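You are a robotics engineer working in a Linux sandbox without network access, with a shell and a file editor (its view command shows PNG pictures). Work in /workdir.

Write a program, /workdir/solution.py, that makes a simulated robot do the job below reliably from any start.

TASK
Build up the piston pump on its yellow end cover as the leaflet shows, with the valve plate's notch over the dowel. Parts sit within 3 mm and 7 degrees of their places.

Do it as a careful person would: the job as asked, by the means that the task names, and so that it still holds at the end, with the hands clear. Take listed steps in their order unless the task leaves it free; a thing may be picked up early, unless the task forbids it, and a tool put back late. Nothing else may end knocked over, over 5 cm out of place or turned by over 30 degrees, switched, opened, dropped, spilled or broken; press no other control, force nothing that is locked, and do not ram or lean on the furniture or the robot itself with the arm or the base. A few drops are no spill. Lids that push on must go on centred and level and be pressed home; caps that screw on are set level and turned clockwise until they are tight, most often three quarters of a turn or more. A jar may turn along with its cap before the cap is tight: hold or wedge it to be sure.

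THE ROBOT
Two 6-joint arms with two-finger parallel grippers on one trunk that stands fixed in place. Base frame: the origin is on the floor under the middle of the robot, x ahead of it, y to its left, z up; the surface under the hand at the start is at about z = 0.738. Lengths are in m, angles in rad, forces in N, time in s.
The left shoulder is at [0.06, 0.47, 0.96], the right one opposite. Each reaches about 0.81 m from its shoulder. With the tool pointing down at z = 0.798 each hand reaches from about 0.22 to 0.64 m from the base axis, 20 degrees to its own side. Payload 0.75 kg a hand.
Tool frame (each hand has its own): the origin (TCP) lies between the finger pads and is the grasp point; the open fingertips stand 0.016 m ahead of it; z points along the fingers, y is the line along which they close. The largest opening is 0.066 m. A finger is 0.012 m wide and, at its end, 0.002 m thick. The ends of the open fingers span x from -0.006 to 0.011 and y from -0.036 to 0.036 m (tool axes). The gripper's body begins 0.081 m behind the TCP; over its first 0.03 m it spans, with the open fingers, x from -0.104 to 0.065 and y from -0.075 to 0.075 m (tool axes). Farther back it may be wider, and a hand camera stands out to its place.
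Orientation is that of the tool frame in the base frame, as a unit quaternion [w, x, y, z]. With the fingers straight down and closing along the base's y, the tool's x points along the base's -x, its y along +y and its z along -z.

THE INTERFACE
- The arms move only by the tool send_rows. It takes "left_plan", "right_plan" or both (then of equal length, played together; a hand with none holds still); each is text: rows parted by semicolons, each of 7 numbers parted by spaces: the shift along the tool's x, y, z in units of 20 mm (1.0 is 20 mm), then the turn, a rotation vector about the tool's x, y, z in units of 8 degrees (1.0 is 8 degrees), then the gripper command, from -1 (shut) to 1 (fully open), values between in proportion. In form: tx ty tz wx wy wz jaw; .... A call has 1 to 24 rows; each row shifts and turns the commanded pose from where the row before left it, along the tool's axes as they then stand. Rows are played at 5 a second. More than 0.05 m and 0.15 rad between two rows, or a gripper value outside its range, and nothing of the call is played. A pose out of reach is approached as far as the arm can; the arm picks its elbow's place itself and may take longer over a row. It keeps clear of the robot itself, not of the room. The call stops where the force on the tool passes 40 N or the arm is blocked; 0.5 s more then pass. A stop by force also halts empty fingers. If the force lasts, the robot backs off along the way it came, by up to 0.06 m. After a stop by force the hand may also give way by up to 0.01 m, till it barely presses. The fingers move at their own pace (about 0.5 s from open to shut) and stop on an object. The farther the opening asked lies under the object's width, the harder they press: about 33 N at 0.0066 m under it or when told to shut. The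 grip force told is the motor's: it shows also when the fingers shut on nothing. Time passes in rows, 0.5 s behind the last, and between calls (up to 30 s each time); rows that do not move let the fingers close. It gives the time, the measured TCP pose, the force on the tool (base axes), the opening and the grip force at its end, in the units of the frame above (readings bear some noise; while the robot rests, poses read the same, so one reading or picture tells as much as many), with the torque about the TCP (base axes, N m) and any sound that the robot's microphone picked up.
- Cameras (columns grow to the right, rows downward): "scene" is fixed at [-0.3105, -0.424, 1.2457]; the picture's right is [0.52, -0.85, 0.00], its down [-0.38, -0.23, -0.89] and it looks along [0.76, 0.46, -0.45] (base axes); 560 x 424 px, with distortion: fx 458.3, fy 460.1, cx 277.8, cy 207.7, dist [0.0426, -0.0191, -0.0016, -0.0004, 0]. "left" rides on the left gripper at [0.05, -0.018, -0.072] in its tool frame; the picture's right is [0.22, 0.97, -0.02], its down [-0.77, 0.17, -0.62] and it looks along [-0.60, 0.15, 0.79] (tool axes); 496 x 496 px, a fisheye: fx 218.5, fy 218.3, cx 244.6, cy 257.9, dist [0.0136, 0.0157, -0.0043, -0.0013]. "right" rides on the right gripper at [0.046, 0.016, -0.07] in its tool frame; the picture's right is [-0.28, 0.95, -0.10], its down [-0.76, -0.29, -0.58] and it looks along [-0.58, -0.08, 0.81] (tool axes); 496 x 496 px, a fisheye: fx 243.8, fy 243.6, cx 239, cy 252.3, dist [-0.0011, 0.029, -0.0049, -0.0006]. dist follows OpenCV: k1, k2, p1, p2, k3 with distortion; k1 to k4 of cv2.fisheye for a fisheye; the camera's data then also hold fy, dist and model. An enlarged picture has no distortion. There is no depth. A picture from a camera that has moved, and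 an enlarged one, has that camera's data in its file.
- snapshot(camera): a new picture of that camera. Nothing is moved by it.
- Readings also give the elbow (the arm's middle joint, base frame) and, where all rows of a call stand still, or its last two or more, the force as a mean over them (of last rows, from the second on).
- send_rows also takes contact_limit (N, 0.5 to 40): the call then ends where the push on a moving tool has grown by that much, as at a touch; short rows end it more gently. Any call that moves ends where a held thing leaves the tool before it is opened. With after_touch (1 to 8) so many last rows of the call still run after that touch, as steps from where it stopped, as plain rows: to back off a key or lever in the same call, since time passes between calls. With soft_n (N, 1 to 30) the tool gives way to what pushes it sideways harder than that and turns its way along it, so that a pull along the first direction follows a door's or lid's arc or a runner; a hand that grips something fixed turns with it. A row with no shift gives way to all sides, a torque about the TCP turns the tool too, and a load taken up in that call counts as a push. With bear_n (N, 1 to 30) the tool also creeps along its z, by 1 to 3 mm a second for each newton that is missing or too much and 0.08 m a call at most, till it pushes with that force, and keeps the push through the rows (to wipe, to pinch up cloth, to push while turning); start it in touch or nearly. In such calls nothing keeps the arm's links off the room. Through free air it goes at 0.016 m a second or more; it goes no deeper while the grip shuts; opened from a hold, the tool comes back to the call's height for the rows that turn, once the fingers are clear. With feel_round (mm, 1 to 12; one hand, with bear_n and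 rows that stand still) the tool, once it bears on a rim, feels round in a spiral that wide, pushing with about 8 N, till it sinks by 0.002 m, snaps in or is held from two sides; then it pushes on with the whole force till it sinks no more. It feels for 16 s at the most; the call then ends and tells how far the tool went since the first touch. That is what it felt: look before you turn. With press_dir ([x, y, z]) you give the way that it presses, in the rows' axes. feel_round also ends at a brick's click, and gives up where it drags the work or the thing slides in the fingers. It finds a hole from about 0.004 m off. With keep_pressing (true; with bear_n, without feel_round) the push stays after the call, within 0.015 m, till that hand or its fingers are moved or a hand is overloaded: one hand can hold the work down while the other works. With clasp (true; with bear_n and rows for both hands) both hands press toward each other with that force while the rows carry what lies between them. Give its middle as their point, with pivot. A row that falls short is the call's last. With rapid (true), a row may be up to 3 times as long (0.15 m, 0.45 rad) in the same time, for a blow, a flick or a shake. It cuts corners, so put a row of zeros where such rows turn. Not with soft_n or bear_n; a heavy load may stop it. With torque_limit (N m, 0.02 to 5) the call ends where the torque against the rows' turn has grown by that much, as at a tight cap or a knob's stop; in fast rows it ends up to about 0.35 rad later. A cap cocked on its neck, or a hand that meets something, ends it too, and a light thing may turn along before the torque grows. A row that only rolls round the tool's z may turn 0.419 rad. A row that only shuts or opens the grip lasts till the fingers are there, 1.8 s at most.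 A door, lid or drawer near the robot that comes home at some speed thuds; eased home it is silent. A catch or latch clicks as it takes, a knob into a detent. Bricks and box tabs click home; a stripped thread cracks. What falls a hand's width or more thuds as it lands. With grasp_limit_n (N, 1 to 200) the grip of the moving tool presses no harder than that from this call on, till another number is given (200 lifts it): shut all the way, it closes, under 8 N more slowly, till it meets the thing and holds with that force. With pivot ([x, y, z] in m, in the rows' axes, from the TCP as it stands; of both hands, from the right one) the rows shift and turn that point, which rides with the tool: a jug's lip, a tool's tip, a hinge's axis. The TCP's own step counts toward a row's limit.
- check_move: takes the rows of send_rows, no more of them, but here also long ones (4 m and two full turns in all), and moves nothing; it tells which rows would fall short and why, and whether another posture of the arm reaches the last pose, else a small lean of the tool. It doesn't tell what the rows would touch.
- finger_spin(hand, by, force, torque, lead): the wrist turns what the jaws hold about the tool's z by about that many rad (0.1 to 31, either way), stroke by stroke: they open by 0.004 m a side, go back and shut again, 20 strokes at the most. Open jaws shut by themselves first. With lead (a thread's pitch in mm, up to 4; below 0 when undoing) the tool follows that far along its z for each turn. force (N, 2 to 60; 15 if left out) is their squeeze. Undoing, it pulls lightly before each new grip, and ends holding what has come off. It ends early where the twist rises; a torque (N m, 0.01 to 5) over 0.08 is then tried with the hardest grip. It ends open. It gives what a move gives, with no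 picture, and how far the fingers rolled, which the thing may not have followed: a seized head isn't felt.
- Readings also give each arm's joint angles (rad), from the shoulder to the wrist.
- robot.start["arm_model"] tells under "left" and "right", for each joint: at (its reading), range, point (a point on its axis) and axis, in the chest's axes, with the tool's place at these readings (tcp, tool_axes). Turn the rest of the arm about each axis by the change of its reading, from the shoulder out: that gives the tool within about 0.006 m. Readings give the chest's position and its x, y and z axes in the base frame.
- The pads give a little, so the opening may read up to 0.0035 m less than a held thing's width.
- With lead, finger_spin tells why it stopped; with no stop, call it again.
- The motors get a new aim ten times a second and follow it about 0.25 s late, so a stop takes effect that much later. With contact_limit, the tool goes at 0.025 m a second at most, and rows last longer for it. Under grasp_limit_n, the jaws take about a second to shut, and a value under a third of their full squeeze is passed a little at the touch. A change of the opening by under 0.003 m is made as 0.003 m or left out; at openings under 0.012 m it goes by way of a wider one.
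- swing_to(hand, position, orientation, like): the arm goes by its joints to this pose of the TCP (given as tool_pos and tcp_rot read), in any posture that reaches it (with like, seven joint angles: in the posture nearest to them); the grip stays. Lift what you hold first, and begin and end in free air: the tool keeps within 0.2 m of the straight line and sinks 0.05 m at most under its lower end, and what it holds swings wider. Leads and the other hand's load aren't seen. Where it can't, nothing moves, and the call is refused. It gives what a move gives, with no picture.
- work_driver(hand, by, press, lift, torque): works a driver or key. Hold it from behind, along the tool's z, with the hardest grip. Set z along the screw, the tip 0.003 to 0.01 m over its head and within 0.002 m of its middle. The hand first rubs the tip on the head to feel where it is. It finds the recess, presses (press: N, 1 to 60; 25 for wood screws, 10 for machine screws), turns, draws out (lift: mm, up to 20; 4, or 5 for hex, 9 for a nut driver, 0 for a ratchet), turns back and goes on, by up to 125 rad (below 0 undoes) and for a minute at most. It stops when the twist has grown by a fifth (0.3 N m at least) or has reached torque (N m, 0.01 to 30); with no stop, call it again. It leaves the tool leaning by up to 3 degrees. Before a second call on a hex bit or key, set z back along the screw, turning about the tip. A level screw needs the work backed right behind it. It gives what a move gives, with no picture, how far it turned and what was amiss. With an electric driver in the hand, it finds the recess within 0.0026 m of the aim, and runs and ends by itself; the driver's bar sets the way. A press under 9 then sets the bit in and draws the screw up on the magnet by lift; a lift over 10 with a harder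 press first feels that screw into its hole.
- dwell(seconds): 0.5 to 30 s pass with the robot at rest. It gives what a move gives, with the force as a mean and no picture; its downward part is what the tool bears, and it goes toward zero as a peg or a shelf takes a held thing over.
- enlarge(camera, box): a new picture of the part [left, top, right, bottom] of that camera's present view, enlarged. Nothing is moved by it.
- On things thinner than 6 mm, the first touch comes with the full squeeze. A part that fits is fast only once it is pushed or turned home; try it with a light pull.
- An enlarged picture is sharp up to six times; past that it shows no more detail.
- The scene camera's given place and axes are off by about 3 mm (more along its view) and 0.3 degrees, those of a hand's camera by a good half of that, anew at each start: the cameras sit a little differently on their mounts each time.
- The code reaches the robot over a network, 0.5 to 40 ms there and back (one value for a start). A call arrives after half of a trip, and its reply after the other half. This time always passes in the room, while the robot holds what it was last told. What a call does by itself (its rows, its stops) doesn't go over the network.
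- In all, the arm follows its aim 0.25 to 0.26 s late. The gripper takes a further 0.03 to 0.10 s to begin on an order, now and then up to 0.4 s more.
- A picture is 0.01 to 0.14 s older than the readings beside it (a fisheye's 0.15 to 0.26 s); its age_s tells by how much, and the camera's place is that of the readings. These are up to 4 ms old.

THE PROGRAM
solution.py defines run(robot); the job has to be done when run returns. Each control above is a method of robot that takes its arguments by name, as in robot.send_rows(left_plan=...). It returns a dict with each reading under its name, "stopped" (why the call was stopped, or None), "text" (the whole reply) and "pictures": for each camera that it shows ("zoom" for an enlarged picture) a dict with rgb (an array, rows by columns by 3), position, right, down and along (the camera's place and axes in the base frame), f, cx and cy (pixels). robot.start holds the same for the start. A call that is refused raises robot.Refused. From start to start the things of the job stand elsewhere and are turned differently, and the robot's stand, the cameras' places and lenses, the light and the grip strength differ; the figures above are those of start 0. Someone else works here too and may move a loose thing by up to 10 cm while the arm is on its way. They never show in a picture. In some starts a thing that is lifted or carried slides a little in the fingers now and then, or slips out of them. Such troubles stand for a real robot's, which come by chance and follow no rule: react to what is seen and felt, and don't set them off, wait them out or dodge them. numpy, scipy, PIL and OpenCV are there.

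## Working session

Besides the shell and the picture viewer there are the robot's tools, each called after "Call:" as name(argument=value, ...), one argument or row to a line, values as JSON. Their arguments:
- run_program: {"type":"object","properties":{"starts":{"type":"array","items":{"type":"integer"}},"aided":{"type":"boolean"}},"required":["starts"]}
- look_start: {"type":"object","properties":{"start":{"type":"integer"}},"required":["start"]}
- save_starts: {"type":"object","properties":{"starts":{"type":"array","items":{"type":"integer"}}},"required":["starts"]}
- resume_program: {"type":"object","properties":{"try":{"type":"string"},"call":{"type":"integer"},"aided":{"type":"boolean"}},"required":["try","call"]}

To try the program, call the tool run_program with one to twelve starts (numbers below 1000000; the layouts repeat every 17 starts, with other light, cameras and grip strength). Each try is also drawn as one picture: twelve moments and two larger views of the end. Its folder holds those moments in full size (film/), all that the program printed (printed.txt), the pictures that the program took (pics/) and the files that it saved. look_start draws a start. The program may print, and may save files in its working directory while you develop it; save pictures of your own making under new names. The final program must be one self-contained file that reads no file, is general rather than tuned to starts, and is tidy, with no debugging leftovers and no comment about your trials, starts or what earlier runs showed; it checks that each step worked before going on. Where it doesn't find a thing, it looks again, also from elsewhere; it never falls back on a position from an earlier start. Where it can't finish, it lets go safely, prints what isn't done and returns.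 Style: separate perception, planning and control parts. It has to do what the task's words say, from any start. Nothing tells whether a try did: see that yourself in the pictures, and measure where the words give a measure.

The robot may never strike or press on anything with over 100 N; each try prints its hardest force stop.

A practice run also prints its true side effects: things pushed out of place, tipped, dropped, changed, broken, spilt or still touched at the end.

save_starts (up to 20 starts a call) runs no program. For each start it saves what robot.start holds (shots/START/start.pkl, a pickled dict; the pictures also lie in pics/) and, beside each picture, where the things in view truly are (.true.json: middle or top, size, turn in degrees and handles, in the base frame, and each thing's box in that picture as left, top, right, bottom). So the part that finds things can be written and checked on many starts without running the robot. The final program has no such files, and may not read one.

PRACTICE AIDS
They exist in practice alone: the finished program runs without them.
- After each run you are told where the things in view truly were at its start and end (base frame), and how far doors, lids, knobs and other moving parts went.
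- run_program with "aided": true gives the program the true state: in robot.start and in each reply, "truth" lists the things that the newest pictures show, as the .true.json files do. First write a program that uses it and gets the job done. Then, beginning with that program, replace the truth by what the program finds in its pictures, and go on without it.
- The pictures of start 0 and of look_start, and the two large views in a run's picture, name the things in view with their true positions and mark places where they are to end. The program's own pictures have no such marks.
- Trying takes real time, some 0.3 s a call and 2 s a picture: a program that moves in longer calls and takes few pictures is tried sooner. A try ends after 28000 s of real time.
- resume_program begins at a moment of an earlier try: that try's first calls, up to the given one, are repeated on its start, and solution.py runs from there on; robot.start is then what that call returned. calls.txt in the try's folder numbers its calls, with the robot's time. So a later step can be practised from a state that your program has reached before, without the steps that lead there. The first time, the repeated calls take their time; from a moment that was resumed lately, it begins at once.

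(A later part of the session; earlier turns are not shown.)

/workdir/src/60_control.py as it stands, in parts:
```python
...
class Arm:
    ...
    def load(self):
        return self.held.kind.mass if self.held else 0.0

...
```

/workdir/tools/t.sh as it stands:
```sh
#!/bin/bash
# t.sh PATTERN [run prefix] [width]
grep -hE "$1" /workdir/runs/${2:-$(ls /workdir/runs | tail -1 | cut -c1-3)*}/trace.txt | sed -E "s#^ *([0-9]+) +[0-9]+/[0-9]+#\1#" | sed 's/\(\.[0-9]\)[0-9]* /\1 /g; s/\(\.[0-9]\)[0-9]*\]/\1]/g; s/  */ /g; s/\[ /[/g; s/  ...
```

View /workdir/v/a.png

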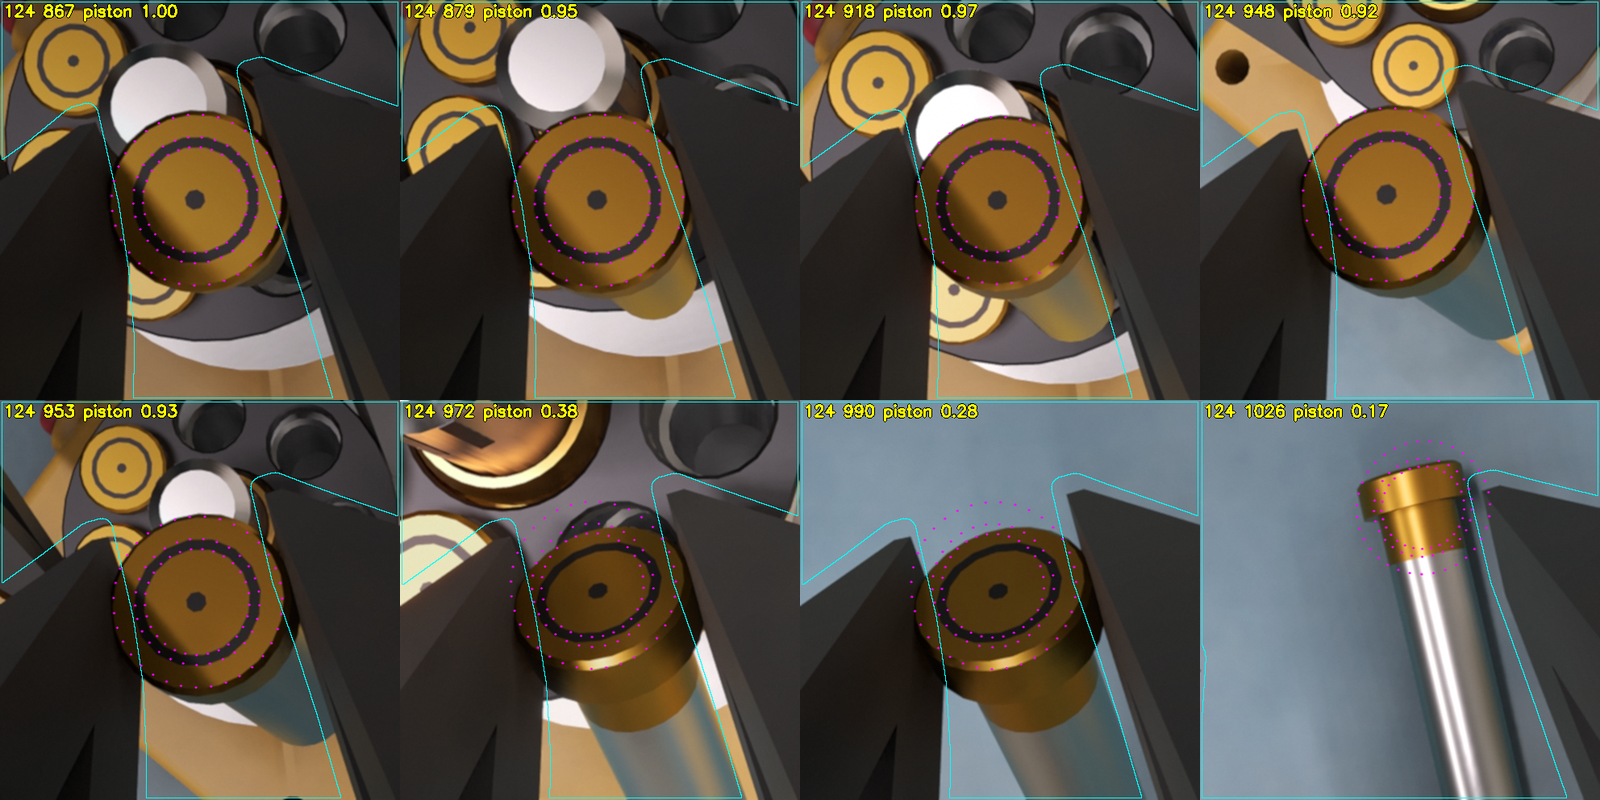

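```bash
cd /workdir; python3 - <<'E'
import pickle,numpy as np,glob,json
for s in list(range(17))+[17,18,34]:
    p=pickle.load(open(f'shots/{s}/start.pkl','rb'))['pictures']['scene'];print(s,np.round(p['position'],2),p['f'],end='; ')
E
echo; tools/t.sh 'PICK piston' '046*' | grep -oE 'lean [0-9]+ head -?[0-9]+ -> -?[0-9]+' | awk '{print $2, int($6/10)*10}' | sort | uniq -c | tr -s ' \n' ' '; echo; cat > tools/ent.py <<'E'
import re,sys,glob,collections
R=collections.defaultdict(list)
for f in sorted(glob.glob(f'/workdir/runs/{sys.argv[1]}/trace.txt')):
    for l in open(f):
        if 'PICK' in l: kind=l.split('PICK ')[1].split(' [')[0];n=-1
        if 'LOWER' in l: n+=1
        if 'INSERT' in l: n=0
        if 'ENTER' in l: R[kind].append('%d'%n if n==1 else '%d%s(%s:%s)'%(n,l.split()[-1][0],f.split('start')[1].split('/')[0],l.split()[0]))
for k,v in R.items(): print(k,v.count('1'),'first;',*[x for x in v if x!='1'])
E
python3 tools/ent.py '046*'
```

```text
0 [-0.31 -0.42  1.25] 458.3; 1 [ 0.19 -1.05  1.73] 578.2; 2 [0.26 0.62 1.53] 459.6; 3 [-0.11  0.68  1.89] 566.8; 4 [ 0.27 -0.33  1.8 ] 389.3; 5 [ 0.21 -1.02  1.63] 566.8; 6 [ 0.3  -0.78  1.54] 482.6; 7 [0.43 0.64 1.51] 454.2; 8 [ 0.63 -1.12  1.9 ] 566.6; 9 [ 0.26 -0.35  1.85] 426.9; 10 [ 0.3  -0.83  1.47] 476.8; 11 [ 0.01 -0.68  1.96] 572.4; 12 [ 0.06 -0.88  2.25] 578.2; 13 [0.43 0.91 1.21] 518.8; 14 [-0.17  0.44  1.41] 485.0; 15 [-0.29  0.33  1.37] 483.4; 16 [ 0.27 -0.74  1.47] 466.3; 17 [0.37 1.21 1.34] 583.9; 18 [-0.23  0.42  1.54] 533.2; 34 [0.43 0.79 1.41] 434.4; 
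 1 27 30 1 27 60 3 27 70 5 27 80 2 27 90 7 33 60 19 33 70 17 33 80 8 33 90 1 39 100 1 39 50 6 39 60 1 39 70 1 39 80 5 39 90 1 44 70 1 44 90 
valve plate 12 first;
drive shaft 12 first;
cylinder barrel 11 first;
spring 11 first;
ball guide 11 first;
retainer plate 10 first; 2T(124:509)
piston 74 first; 2T(121:1184) 4T(124:929) 3T(128:860) 2T(131:1068) 3T(131:1194) 7T(132:1233) 3T(133:618)
thrust plate 9 first;
```

```bash
cd /workdir; wc -l src/*.py dev/*.py; cat tools/build.sh; cat src/10_geometry.py src/20_parts.py src/30_views.py
```

```text
   236 src/10_geometry.py
   117 src/20_parts.py
   315 src/30_views.py
   114 src/35_calibration.py
    66 src/38_chart.py
   232 src/40_bench.py
   273 src/50_planning.py
    95 src/55_pump.py
   320 src/60_control.py
    43 src/65_mover.py
   104 src/70_scout.py
   115 src/72_steady.py
   152 src/74_handler.py
   129 src/76_fitter.py
   122 src/78_job.py
    15 src/90_run.py
    29 dev/aided.py
    84 dev/hooks.py
    15 dev/resume.py
     9 dev/x1.py
    14 dev/x1base.py
    11 dev/x_lim.py
    12 dev/x_tip.py
    37 dev/x_twohand.py
  2659 total
#!/bin/bash
# [CK=runs/X/ck_N.pkl] build.sh [dev files...]  -> solution.py
cd /workdir; cat src/[0-9]*.py > solution.py
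if [ -n "$CK" ]; then python3 -c "
import base64,zlib,re
print('\n\nCK=%r;CKCALL=%s'%(base64.b64encode(zlib.compress(open('$CK','rb').read())),re.findall(r'ck_(\d+)','$CK')[0]))" >> solution.py; fi
for f in "$@"; do cat dev/$f.py >> solution.py; done; python3 -c "import ast;ast.parse(open('solution.py').read())" && wc -l solution.py
"""Build up the rotating group of an axial piston pump on its end cover.

The parts go on in the leaflet's order: valve plate, drive shaft, cylinder barrel, spring, ball
guide, retainer plate, seven pistons, thrust plate.

Geometry     rigid motions, the arms' kinematics and the shapes of the hand and the parts.
Perception   finds parts by fitting their edges in the hand cameras' pictures, and learns from
             the same fits how far the hands truly lie from their readings.
Planning     chooses hands, grips and paths that are within reach and clear of everything.
Control      drives the soft arms along those paths and closes the loop on their readings.
Job          looks, picks, fits and checks, one part after the other.
"""
import itertools
from copy import copy
from dataclasses import dataclass, replace

import cv2
import numpy as np

# ------------------------------------------------------------------------------------------------
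# Geometry
# ------------------------------------------------------------------------------------------------

MM = 1e-3
DEG = np.pi / 180
TURN = 2 * np.pi
UP = np.array([0.0, 0.0, 1.0])
SIDE = {"left": -1, "right": 1}
OTHER = {"left": "right", "right": "left"}
norm = np.linalg.norm


def rot_x(angle):
    c, s = np.cos(angle), np.sin(angle)
    return np.array([[1, 0, 0], [0, c, -s], [0, s, c]])


def rot_y(angle):
    c, s = np.cos(angle), np.sin(angle)
    return np.array([[c, 0, s], [0, 1, 0], [-s, 0, c]])


def rot_z(angle):
    c, s = np.cos(angle), np.sin(angle)
    return np.array([[c, -s, 0], [s, c, 0], [0, 0, 1]])


def wrap(angle, period=TURN):
    return (angle + period / 2) % period - period / 2


def skew(v):
    return np.array([[0, -v[2], v[1]], [v[2], 0, -v[0]], [-v[1], v[0], 0]])


def make_pose(rotation, position=(0, 0, 0)):
    pose = np.eye(4)
    pose[:3, :3] = rotation
    pose[:3, 3] = position
    return pose


def upright(position, yaw=0.0):
    return make_pose(rot_z(yaw), position)


def shifted(pose, shift):
    return make_pose(pose[:3, :3], pose[:3, 3] + shift)


def inverse(pose):
    return make_pose(pose[:3, :3].T, -pose[:3, 3] @ pose[:3, :3])


def apply(pose, points):
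    return np.asarray(points) @ pose[:3, :3].T + pose[:3, 3]


def to_pose(motion):
    """The pose given by a shift and a rotation vector."""
    return make_pose(cv2.Rodrigues(np.array(motion[3:], float))[0], motion[:3])


def to_motion(pose):
    """The shift and the rotation vector of a pose."""
    r = pose[:3, :3]
    axis = np.array([r[2, 1] - r[1, 2], r[0, 2] - r[2, 0], r[1, 0] - r[0, 1]]) / 2
    sine = norm(axis) + 1e-15
    return np.concatenate([pose[:3, 3], axis * np.arctan2(sine, (np.trace(r) - 1) / 2) / sine])


def adjoint(pose):
    """Carries small motions from the pose's own axes into the outer frame."""
    matrix = np.zeros((6, 6))
    matrix[:3, :3] = matrix[3:, 3:] = pose[:3, :3]
    matrix[:3, 3:] = skew(pose[:3, 3]) @ pose[:3, :3]
    return matrix


def yaw_of(pose):
    return np.arctan2(pose[1, 0] - pose[0, 1], pose[0, 0] + pose[1, 1])


def with_yaw(pose, yaw):
    """The pose, turned about its own z."""
    return pose @ upright((0, 0, 0), yaw - yaw_of(pose))


def tilt_of(pose):
    return np.arctan2(norm(pose[:2, 2]), pose[2, 2])


def level_distance(a, b):
    return norm(a[:2, 3] - b[:2, 3])


def direction(heading):
    return np.array([np.cos(heading), np.sin(heading), 0.0])


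def tool_rotation(heading, lean):
    """Fingers down, leaning toward the heading, with the hand's camera on top."""
    return rot_z(heading) @ rot_y(-lean) @ np.diag([1.0, -1.0, -1.0])


def heading_of(tool):
    return np.arctan2(tool[0, 1], -tool[1, 1])


class Chain:
    """Nominal kinematics of one arm."""

    UPPER_ARM = np.hypot(0.3, 0.05955)
    ELBOW_BEND = np.arctan2(0.05955, 0.3)
    FOREARM = 0.3
    HAND = 0.19974
    ELBOW_MASS, WRIST_MASS, HAND_MASS = 0.85, 0.55, 0.6
    LOWER = np.array([-3.02, -1.78, 0.25, -3.02, -1.8, -3.02])
    UPPER = np.array([3.02, 1.205, 3.07, 3.02, 2.16, 3.02])

    def __init__(self, hand):
        self.side = SIDE[hand]
        self.shoulder = np.array([0.06, -self.side * 0.47, 0.96])

    def _links(self, q):
        base = rot_z(self.side * q[0])
        elbow = self.shoulder + base @ rot_y(q[1] + self.ELBOW_BEND)[:, 2] * self.UPPER_ARM
        forearm = base @ rot_y(q[1] + q[2] - np.pi / 2) @ rot_x(self.side * q[3])
        wrist = elbow + forearm[:, 0] * self.FOREARM
        hand = forearm @ rot_y(q[4] + np.pi / 2) @ rot_z(self.side * q[5])
        return base, elbow, forearm, wrist, make_pose(hand, wrist + hand[:, 2] * self.HAND)

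    def _axes(self, base, forearm, tool):
        return np.array([self.side * UP, base[:, 1], base[:, 1],
                         self.side * forearm[:, 0], forearm[:, 1], self.side * tool[:3, 2]])

    def forward(self, q):
        return self._links(q)[-1]

    def screws(self, q):
        """Each joint's motion per radian, as columns in the base frame."""
        base, elbow, forearm, wrist, tool = self._links(q)
        axes = self._axes(base, forearm, tool)
        points = np.array([self.shoulder, self.shoulder, elbow, wrist, wrist, wrist])
        return np.vstack([np.cross(points, axes).T, axes.T])

    def weight_torques(self, q, load):
        """Joint torques from the weight of the arm and of its load (kg)."""
        base, elbow, forearm, wrist, tool = self._links(q)
        mass = self.WRIST_MASS + self.HAND_MASS + load
        at_wrist = (self.HAND_MASS * (apply(tool, [-0.025, 0, -0.09]) - wrist)
                    + load * (tool[:3, 3] - wrist))
        at_elbow = at_wrist + mass * (wrist - elbow)
        at_shoulder = at_elbow + (mass + self.ELBOW_MASS) * (elbow - self.shoulder)
        moments = np.array([at_shoulder, at_shoulder, at_elbow, at_wrist, at_wrist, at_wrist])
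        axes = self._axes(base, forearm, tool)
        return 9.81 * (axes[:, 1] * moments[:, 0] - axes[:, 0] * moments[:, 1])

    def wrist(self, tool):
        """The wrist's bearing, distance and height, seen from the shoulder."""
        x, y, z = tool[:3, 3] - tool[:3, 2] * self.HAND - self.shoulder
        return np.array([np.arctan2(y, x), np.hypot(x, y), z])

    def bearing(self, position):
        return np.arctan2(position[1] - self.shoulder[1], position[0] - self.shoulder[0])

    def solve(self, tool):
        """Joint angles for a tool pose; out of reach, the arm is stretched toward it."""
        bearing, distance, height = self.wrist(tool)
        a, b = self.UPPER_ARM, self.FOREARM
        span = min(max(np.hypot(distance, height), 0.05), a + b - 1e-6)
        shoulder = np.arctan2(distance, height) - np.arccos((a * a + span**2 - b * b) / (2 * a * span))
        elbow = np.arccos((span**2 - a * a - b * b) / (2 * a * b))
        m = (rot_z(bearing) @ rot_y(shoulder + elbow - np.pi / 2)).T @ tool[:3, :3]
        return np.array([self.side * bearing, shoulder - self.ELBOW_BEND, elbow + self.ELBOW_BEND,
                         self.side * np.arctan2(m[1, 2], -m[2, 2]),
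                         np.arctan2(np.hypot(m[1, 2], m[2, 2]), m[0, 2]),
                         self.side * np.arctan2(m[0, 1], -m[0, 0])])


CHAINS = {hand: Chain(hand) for hand in SIDE}

FULL_OPENING = 0.066
FINGER_END = 0.016


def finger_section(back, opening, side):
    """Corners, in the tool frame, of a finger's cross-section that far back from its end."""
    low, high = -0.8 * MM - 0.38 * back, 9.2 * MM + 0.22 * back
    inner, outer = opening / 2 + 0.08 * back, opening / 2 + 1.6 * MM + 0.38 * back
    return np.array([[x, side * y, FINGER_END - back]
                     for x, y in ((low, inner), (high, inner), (high, outer), (low, outer))])


@dataclass
class Solid:
    """A prism hanging down from its pose: a rectangle of the half sizes, grown by the radius."""

    pose: np.ndarray
    height: float
    radius: float = 0.0
    half: tuple = (0.0, 0.0)

    def distances(self, points):
        local = (points - self.pose[:3, 3]) @ self.pose[:3, :3]
        x, y = abs(local[:, 0]) - self.half[0], abs(local[:, 1]) - self.half[1]
        aside = corner_distance(x, y) - self.radius
        return corner_distance(aside, abs(local[:, 2] + self.height / 2) - self.height / 2)

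    def aside(self, point):
        """How far a point lies outside the prism's footprint."""
        return corner_distance(*(abs(apply(inverse(self.pose), point)[:2]) - self.half)) - self.radius


def corner_distance(a, b):
    return np.hypot(np.maximum(a, 0), np.maximum(b, 0)) + np.minimum(np.maximum(a, b), 0)


def arc(radius, z=0.0, centre=(0.0, 0.0), start=0.0, end=TURN, polarity=0, wall=0.0, bevel=0.0):
    """Edge samples on a level arc given in mm: position, tangent, polarity, wall and bevel.

    The polarity is 1 where the inside is known to be the brighter side, -1 for the outside.
    A wall of that depth under the arc faces outward, or inward if negative; where the camera
    sees it, the outline runs along its foot. A bevel, signed likewise, shows either of its edges.
    """
    count = int(np.clip(5 * radius, 30, 90) * (end - start) / TURN)
    angle = start + (np.arange(count) + 0.5) * (end - start) / count
    c, s, one = np.cos(angle), np.sin(angle), np.ones(count)
    return np.column_stack([(centre[0] + radius * c) * MM, (centre[1] + radius * s) * MM,
                            z * MM * one, -s, c, 0 * one, np.outer(one, [polarity, wall * MM, bevel * MM])])


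def cylinder_points(radius, height, rings=2):
    rim = arc(radius / MM)[::2, :3]
    return np.vstack([rim - depth * UP for depth in np.linspace(0, height, rings)])


def line(start, end, count=6):
    """Edge samples on a straight line given in mm."""
    start, along = np.array(start) * MM, np.subtract(end, start) * MM
    return np.array([[*(start + along * (i + 0.5) / count), *(along / norm(along)), 0, 0, 0]
                     for i in range(count)])


BORES = [19.5 * MM * direction(TURN / 4 + i * TURN / 7) for i in range(7)]
DOWEL = np.array([0.0, -25.0, 3.0]) * MM


def bore_edges(radius):
    return np.vstack([arc(radius, centre=bore / MM, bevel=5.87 - radius) for bore in BORES])


@dataclass(eq=False)
class Kind:
    """A kind of part. Its frame lies in the middle of its top face, with z up."""

    name: str
    radius: float
    height: float
    curves: list              # groups of edge samples, all of which show on the real thing
    berth: float = 0.0        # how far a pedestal raises it over the board, or the rack lets it sink
    hole: float = 0.0
    mass: float = 0.0
    symmetry: int = 0         # number of equal turns; 0 for a plain round part
    tint: int = 0             # 1 if it is more red than blue, -1 if more blue than red
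    grip_depth: float = 0.0   # how far under the top the fingers end
    seated: float = 0.0       # height of its top over the cover's face in the finished pump

    def __post_init__(self):
        self.edges = np.vstack(self.curves)
        self.relief = (abs(self.edges[:, 7]) - self.edges[:, 2]).max()
        self.groups = np.repeat(np.arange(len(self.curves)), [len(c) for c in self.curves])
        self.wide = self.radius > 0.02
        self.slender = self.height > 4 * self.radius

    def edges_from(self, eye):
        """The edge samples as they show from a point in the part's frame."""
        edges = self.edges.copy()
        outward = np.cross(edges[:, 3:6], UP)
        facing = ((eye - edges[:, :3]) * outward).sum(1) * edges[:, 7] > 0
        edges[facing, 2] -= abs(edges[facing, 7])
        return edges


ON_PEDESTAL, IN_RACK = 9 * MM, -26 * MM
WIDEST_SPIGOT = 10 * MM

COVER = Kind("end cover", 70 * MM, 32 * MM,
             [arc(40.9), np.vstack([arc(4.15, centre=c, polarity=-1)
                                    for c in itertools.product((-44, 44), repeat=2)])],
             hole=30 * MM, symmetry=4, tint=1)
VALVE = Kind("valve plate", 29 * MM, 8 * MM,
             [arc(28.5, start=-80 * DEG, end=260 * DEG, bevel=0.4), arc(13.3, bevel=-1.1),
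              np.vstack([arc(r, start=a - 48 * DEG, end=a + 48 * DEG)
                         for r in (16.1, 23) for a in (0, np.pi)]),
              np.vstack([line((-3, -28, 0), (-3, -23.5, 0)), line((3, -28, 0), (3, -23.5, 0)),
                         line((-2.5, -23, 0), (2.5, -23, 0))])],
             ON_PEDESTAL, hole=12 * MM, mass=0.1, symmetry=1, grip_depth=4.8 * MM, seated=8 * MM)
SHAFT = Kind("drive shaft", 7.5 * MM, 130 * MM, [arc(5.5), arc(7.5, z=-2)],
             IN_RACK, mass=0.17, grip_depth=20 * MM, seated=108 * MM)
BARREL = Kind("cylinder barrel", 29 * MM, 44 * MM,
              [arc(28.45, bevel=0.45), arc(8.9, bevel=-1.05), bore_edges(6.6)],
              hole=8 * MM, mass=0.5, symmetry=7, grip_depth=20 * MM, seated=52 * MM)
SPRING = Kind("spring", 11 * MM, 12 * MM,
              [arc(10.8, z=-1.3, polarity=1, wall=9.4), arc(8.32, z=-1.3, polarity=-1, wall=-9.4)],
              hole=8 * MM, mass=0.01, tint=-1, grip_depth=9 * MM, seated=64 * MM)
GUIDE = Kind("ball guide", 12 * MM, 16 * MM, [arc(7.86), arc(8.87), arc(11.82, z=-8, wall=8)],
             hole=8 * MM, mass=0.02, tint=1, grip_depth=13.5 * MM, seated=80 * MM)
RETAINER = Kind("retainer plate", 29 * MM, 5 * MM,
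                [arc(28.5, bevel=0.4), arc(10.3, bevel=-0.45), bore_edges(6.25)],
                ON_PEDESTAL, hole=10 * MM, mass=0.05, symmetry=7, grip_depth=9.5 * MM, seated=77 * MM)
PISTON = Kind("piston", 7.5 * MM, 55 * MM,
              [arc(7.05, bevel=0.4), arc(5.2, polarity=-1), arc(4.37, polarity=1)],
              IN_RACK, mass=0.04, tint=1, grip_depth=7 * MM, seated=82 * MM)
THRUST = Kind("thrust plate", 29 * MM, 10 * MM, [arc(28.45, bevel=0.45), arc(9.5, bevel=-1.5)],
              ON_PEDESTAL, hole=8 * MM, mass=0.18, grip_depth=11.5 * MM, seated=92 * MM)


def rotor(count):
    """The retainer with that many pistons home in it; its frame lies level with their heads."""
    holes = [arc(6.25, -5, bore / MM, bevel=-0.38) for bore in BORES[count:]]
< truncated lines 375-397 >
...; zero outside."""
    return cv2.remap(image, pixels.astype(np.float32), None, cv2.INTER_LINEAR)


def camera_pose(picture):
    u, _, v = np.linalg.svd(np.array([picture["right"], picture["down"], picture["along"]]).T)
    return make_pose(u @ v, picture["position"])


class Lens:
    """Maps points in a camera's frame to pixels."""

    FIELD = 1.08    # the usable angle from the axis
    WIDEST = 1.7    # the same for an enlarged picture, as a tangent

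    def __init__(self, picture):
        self.focal = np.array([picture["f"], picture.get("fy", picture["f"])])
        self.centre = np.array([picture["cx"], picture["cy"]]) - 0.5
        self.fisheye = picture["dist"] if picture.get("model") == "fisheye" else None
        self.size = picture["rgb"].shape[0]

    def project(self, points):
        points = np.asarray(points)
        if self.fisheye is None:
            scale = 1 / np.maximum(points[..., 2], MM)
        else:
            radius = np.hypot(points[..., 0], points[..., 1]) + 1e-12
            angle = np.minimum(np.arctan2(radius, points[..., 2]), 1.6)
            scale = angle * np.polyval([*self.fisheye[::-1], 1], angle**2) / radius
        return points[..., :2] * scale[..., None] * self.focal + self.centre

    def box_round(self, points):
        """The box to enlarge, so that the undistorted picture shows the points and is still sharp."""
        flat = np.clip(points[:, :2] / np.maximum(points[:, 2:], MM), -self.WIDEST, self.WIDEST)
        half = max(np.ptp(flat, axis=0).max() / 2, self.size / 12 / self.focal[0])
        middle = np.clip((flat.min(0) + flat.max(0)) / 2, half - self.WIDEST, self.WIDEST - half)
        corners = [[*(middle + half * np.array(side)), 1] for side in itertools.product((-1, 1), repeat=2)]
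        inner = np.sort(self.project(corners), axis=0)[1:3]
        return [int(round(value)) for value in np.clip(inner, 0, self.size - 1).ravel()]


@dataclass
class Stance:
    """How an arm stood when it took a picture."""

    hand: str
    joints: np.ndarray
    load: float


class View:
    """A hand camera's picture, with a mask of the pixels where nothing is known to hide a plane."""

    def __init__(self, picture, stance, mount, opening, plane):
        self.rgb = np.asarray(picture["rgb"], np.uint8)
        self.lens = Lens(picture)
        self.stance = stance
        self.plane = plane
        self.clear = np.zeros(self.rgb.shape[:2], np.uint8)
        self.clear[3:-3, 3:-3] = 1
        if self.lens.fisheye is not None:
            rows, columns = np.indices(self.clear.shape)
            radius = np.hypot(columns - self.lens.centre[0], rows - self.lens.centre[1])
            self.clear[radius > Lens.FIELD * self.lens.focal[0]] = 0
        for side in (-1, 1):
            sections = [apply(inverse(mount), finger_section(back, opening, side))
                        for back in np.linspace(-0.001, 0.075, 13)]
            for near, far in zip(sections, sections[1:]):
                self.hide(np.vstack([near, far]), margin=0.008)

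    def hide(self, points, margin=0.003):
        """Masks a convex body, given by points in the camera's frame, with a margin in rad."""
        heights = apply(inverse(self.plane), points)[:, 2:]
        if heights.max() > 1.5 * MM:
            pixels = self.lens.project(points - np.minimum(heights, 0) * self.plane[:3, 2])
            hull = cv2.convexHull(np.clip(pixels, -2e4, 2e4).astype(np.int32))
            cv2.fillConvexPoly(self.clear, hull, 0)
            cv2.polylines(self.clear, [hull], True, 0, int(2 * margin * self.lens.focal[0]) + 1)

    def hide_cylinder(self, top, radius, height):
        self.hide(apply(top, cylinder_points(radius, height)))

    def shows(self, points):
        return sample(self.clear, self.lens.project(points)[None])[0] > 0

    def blueness(self):
        """A view of how blue each pixel is, in which shadows and highlights have no edges."""
        _, green, blue = cv2.split(cv2.GaussianBlur(self.rgb.astype(np.float32), (0, 0), 0.7) + 15)
        view = copy(self)
        view.rgb = cv2.merge([100 * np.log(blue / green)] * 3)
        return view

    def flatten(self, plane, half, step):
        """The picture and its mask, drawn onto a square of the plane (a pose in the camera's frame)."""
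        count = int(round(half / step))
        ticks = np.arange(-count, count + 1) * step
        points = (plane[:3, 3] + ticks[None, :, None] * plane[:3, 0]
                  + ticks[:, None, None] * plane[:3, 1])
        pixels = self.lens.project(points)
        image = self.rgb.astype(np.float32)
        shrink = step * self.lens.focal[0] / norm(plane[:3, 3])
        if shrink > 1.3:
            image = cv2.GaussianBlur(image, (0, 0), 0.4 * shrink)
        return sample(image, pixels), sample(self.clear, pixels)


def gradients(image, blur):
    smooth = cv2.GaussianBlur(image.astype(np.float32), (0, 0), blur)
    return cv2.Scharr(smooth, -1, 1, 0) / 32, cv2.Scharr(smooth, -1, 0, 1) / 32


def edge_field(image, clear):
    """Each pixel's edge direction as a doubled angle, of length one where the edge is distinct."""
    gx, gy = gradients(image, 0.6)
    add = np.ones((1, 3), np.float32)
    xx, yy, xy = (cv2.transform(product, add) for product in (gx * gx, gy * gy, gx * gy))
    weight = clear / (xx + yy + 40)
    return cv2.merge([(xx - yy) * weight, 2 * xy * weight])


def edge_template(kind, yaw, eye, step):
    """The edge field that a part would leave on the plane of its top, seen from the eye."""
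    turned = kind.edges_from(eye @ rot_z(yaw))[:, :3] @ rot_z(yaw).T
    flat = eye[:2] + (turned[:, :2] - eye[:2]) * (eye[2] / (eye[2] - turned[:, 2:]))
    angle = 2 * (np.arctan2(kind.edges[:, 4], kind.edges[:, 3]) + yaw) + np.pi
    reach = int(kind.radius / step) + 3
    cells = np.clip(np.round(flat / step).astype(int) + reach, 0, 2 * reach)
    template = np.zeros((2 * reach + 1, 2 * reach + 1, 2), np.float32)
    np.add.at(template, (cells[:, 1], cells[:, 0]), np.column_stack([np.cos(angle), np.sin(angle)]))
    return cv2.GaussianBlur(template, (0, 0), 0.6) / len(angle)


def match_scores(field, kind, yaws, eye, step):
    """For each cell of an edge field, how well the part fits there and at which of the yaws."""
    templates = [edge_template(kind, yaw, eye, step) for yaw in yaws]
    reach = len(templates[0]) // 2
    padded = cv2.copyMakeBorder(field, reach, reach, reach, reach, cv2.BORDER_CONSTANT)
    scores = np.array([cv2.matchTemplate(padded, t, cv2.TM_CCORR) for t in templates])
    return scores.max(0), np.asarray(yaws)[scores.argmax(0)]


def peaks(scores, count, spacing):
    """The best cells (row, column) of a score map, no two nearer than the spacing."""
    scores = scores.copy()
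    for _ in range(count):
        row, column = np.unravel_index(scores.argmax(), scores.shape)
        yield row, column
        cv2.circle(scores, (int(column), int(row)), int(spacing), -1, -1)


def all_yaws(kind, spacing):
    if not kind.symmetry:
        return [0.0]
    period = TURN / kind.symmetry
    return wrap(np.linspace(0, period, int(np.ceil(period / spacing)), endpoint=False), period)


def search(view, kind, guess, reach, yaws):
    """The likeliest pose of a part in the plane of the guess, within that reach of it."""
    step = kind.radius / 28
    field = edge_field(*view.flatten(guess, kind.radius + reach, step))
    scores, best_yaw = match_scores(field, kind, yaws, inverse(guess)[:3, 3], step)
    offsets = (np.dstack(np.indices(scores.shape)[::-1]) - len(scores) // 2) * step
    scores[norm(offsets, axis=2) > reach] = -1
    cell = np.unravel_index(scores.argmax(), scores.shape)
    return guess @ upright([*offsets[cell], 0], best_yaw[cell])


def candidates(view, kind, plane, half, count):
    """Scores and poses of the places in a square of a plane that look most like a part's top."""
    step = max(kind.radius / 24, norm(plane[:3, 3]) / 300)
    image, clear = view.flatten(plane, half + kind.radius, step)
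    scores, yaws = match_scores(edge_field(image, clear), kind, all_yaws(kind, (20 if kind is VALVE else 7) * DEG),
                                inverse(plane)[:3, 3], step)
    face = cylinder_points((kind.radius + kind.hole) / 2, 0, 1)[:, :2] / step
    for row, column in peaks(scores, count, kind.radius / step):
        own, around = np.median(sample(image, np.array([face, 3 * face]) + [column, row]), axis=1)
        hollow = not kind.hole and own.sum() < 0.4 * around.sum()
        offset = (np.array([column, row]) - len(scores) // 2) * step
        if kind.tint * (own[0] - own[2]) >= 0 and not hollow and norm(offset) < half:
            yield scores[row, column], plane @ upright([*offset, 0], yaws[row, column])


@dataclass
class Fit:
    """A part's pose in a camera's frame.

    The edges' misfit after a small motion in the part's own axes is weights @ motion + misfit.
    """

    pose: np.ndarray
    weights: np.ndarray
    misfit: np.ndarray
    quality: float
    stance: Stance

    def residual(self, pose):
        return self.weights @ to_motion(inverse(self.pose) @ pose) + self.misfit

    def blend(self, guess, spread):
        """The pose that agrees best with the edges and with a guess of that spread."""
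        rows = np.vstack([self.weights, np.diag(1 / np.asarray(spread))])
        wanted = np.concatenate([-self.residual(guess), np.zeros(6)])
        return guess @ to_pose(np.linalg.lstsq(rows, wanted, rcond=None)[0])


def spread_of(level, height, tilt, yaw):
    return np.array([level, level, height, tilt, tilt, yaw])


def project_edges(lens, edges, pose):
    """Pixels and normals of edge samples, and their shift along these per motion of the part."""
    points, tangents = apply(pose, edges[:, :3]), edges[:, 3:6] @ pose[:3, :3].T
    flat = points[:, :2] / points[:, 2:]
    along = (tangents[:, :2] - flat * tangents[:, 2:]) * lens.focal
    normals = along[:, ::-1] * [1, -1] / norm(along, axis=1, keepdims=True)
    scaled = normals * lens.focal
    slope = (np.column_stack([scaled, -(scaled * flat).sum(1)]) / points[:, 2:]) @ pose[:3, :3]
    return lens.project(points), normals, np.hstack([slope, np.cross(edges[:, :3], slope)])


def find_edges(slopes, pixels, normals, polarity, reach):
    """For each sample, the distance to the best edge along its normal, and whether there is one."""
    steps = np.arange(-np.ceil(reach.max()) - 1, np.ceil(reach.max()) + 1.1, 0.5)
    probes = pixels[:, None] + steps[None, :, None] * normals[:, None]
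    gx, gy = (sample(slope, probes) for slope in slopes)
    across = gx * normals[:, None, :1] + gy * normals[:, None, 1:]
    strength = norm(across, axis=2)
    usable = ((strength**2 > 0.8 * (gx**2 + gy**2).sum(2)) & (strength > 1.8)
              & (across.sum(2) * polarity[:, None] >= 0) & (abs(steps) <= reach))
    crest = (strength >= np.roll(strength, 1, 1)) & (strength > np.roll(strength, -1, 1))
    score = usable * crest * np.sqrt(strength) * np.exp(-0.7 * (steps / reach)**2)
    best, rows = np.clip(score.argmax(1), 2, len(steps) - 3), np.arange(len(pixels))
    before, at, after = (strength[rows, best + i] for i in (-2, 0, 2))
    fine = np.clip(0.5 * (before - after) / np.minimum(before - 2 * at + after, -1e-3), -0.7, 0.7)
    return steps[best] + fine, score.max(1) > 0


def fit_edges(view, kind, guess, spread):
    """Refines a part's pose in an enlarged picture; None if too little of it shows."""
    slopes = gradients(view.rgb, 0.8)
    pixel = norm(guess[:3, 3]) / view.lens.focal[0]
    tolerance = max(1.0, 0.16 * MM / pixel)
    widest = max((0.3 * MM + kind.radius / 18) / pixel, 2 * tolerance)
    pose = guess
    for reach in np.geomspace(widest, 2 * tolerance, 7):
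        edges = kind.edges_from(inverse(pose)[:3, 3])
        shown = view.shows(apply(pose, edges[:, :3]))
        if shown.mean() < 0.25:
            return None
        edges = edges[shown]
        pixels, normals, jacobian = project_edges(view.lens, edges, pose)
        bevel = np.cross(edges[:, 3:6], UP) * edges[:, 8:] - abs(edges[:, 8:]) * UP
        half = (jacobian[:, :3] * bevel).sum(1) / 2
        across, found = find_edges(slopes, pixels + half[:, None] * normals, normals, edges[:, 6],
                                   reach + abs(half[:, None]))
        motion, drift = np.zeros(6), to_motion(inverse(guess) @ pose)
        for _ in range(4):
            offset = across - abs(half) * np.sign(across - jacobian @ motion)
            weight = found / (1 + (4 * (offset - jacobian @ motion) / reach)**2) / tolerance**2
            information = (jacobian.T * weight) @ jacobian
            motion = np.linalg.solve(information + np.diag(spread**-2.0),
                                     jacobian.T @ (weight * offset) - drift / spread**2)
        pose = pose @ to_pose(motion)
    rest = offset - jacobian @ motion
    good = found & (abs(rest) < tolerance + kind.radius / 250 / pixel)
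    shares = [good[kind.groups[shown] == group].mean() for group in range(len(kind.curves))
              if (kind.groups[shown] == group).sum() >= 6]
    values, axes = np.linalg.eigh(information + 1e-6 * np.eye(6))
    weights = (axes * np.sqrt(values)).T
    misfit = -np.linalg.solve(weights.T, jacobian.T @ (weight * rest))
    # An edge seen a little too wide or narrow all round reads as a change of distance.
    blur = weights[:, :3] @ inverse(pose)[:3, 3] * (0.03 * MM + 0.15 * pixel) / kind.radius
    soften = np.linalg.inv(np.linalg.cholesky(np.eye(6) + np.outer(blur, blur)))
    quality = (good.mean() + min(shares, default=0)) / 2 * min(1.0, 0.6 + shown.mean())
    return Fit(pose, soften @ weights, soften @ misfit, quality, view.stance)


def best_fit(fits):
    return max(filter(None, fits), key=lambda fit: fit.quality, default=None)


def locate(view, kind, guess, reach, yaws, lifts, tilt):
    """The best fit of a part near a guess, or None.

    It is tried at each of the lifts along the line of sight and, if it may lie askew, tipped to all sides.
    """
    spread, eye = spread_of(3 * MM, 5 * MM, tilt, 0.1), inverse(guess)[:3, 3]
    view = view.blueness() if kind is SPRING else view
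    tips = [np.zeros(3), *(tilt * direction(sixth * TURN / 6) for sixth in range(6) if tilt >= ASKEW)]
    starts = [guess @ to_pose([*(lift * eye / eye[2]), *tip]) for lift in lifts for tip in tips]
    return best_fit(fit_edges(view, kind, search(view, kind, start, reach, yaws), spread) for start in starts)


def dowel_scores(view, cover):
    """How sharply something stands out at each of the four places where the dowel may be."""
    scores = np.full(4, np.nan)
    for quarter in range(4):
        plane = cover @ upright(rot_z(quarter * TURN / 4) @ DOWEL)
        image, clear = view.flatten(plane, 5 * MM, 0.4 * MM)
        if clear.all():
            grey = np.log(image.mean(2) + 30)
            detail = cv2.GaussianBlur(grey, (0, 0), 0.8) - cv2.GaussianBlur(grey, (0, 0), 2.0)
            scores[quarter] = abs(detail[6:-6, 6:-6]).mean()
    return scores
```

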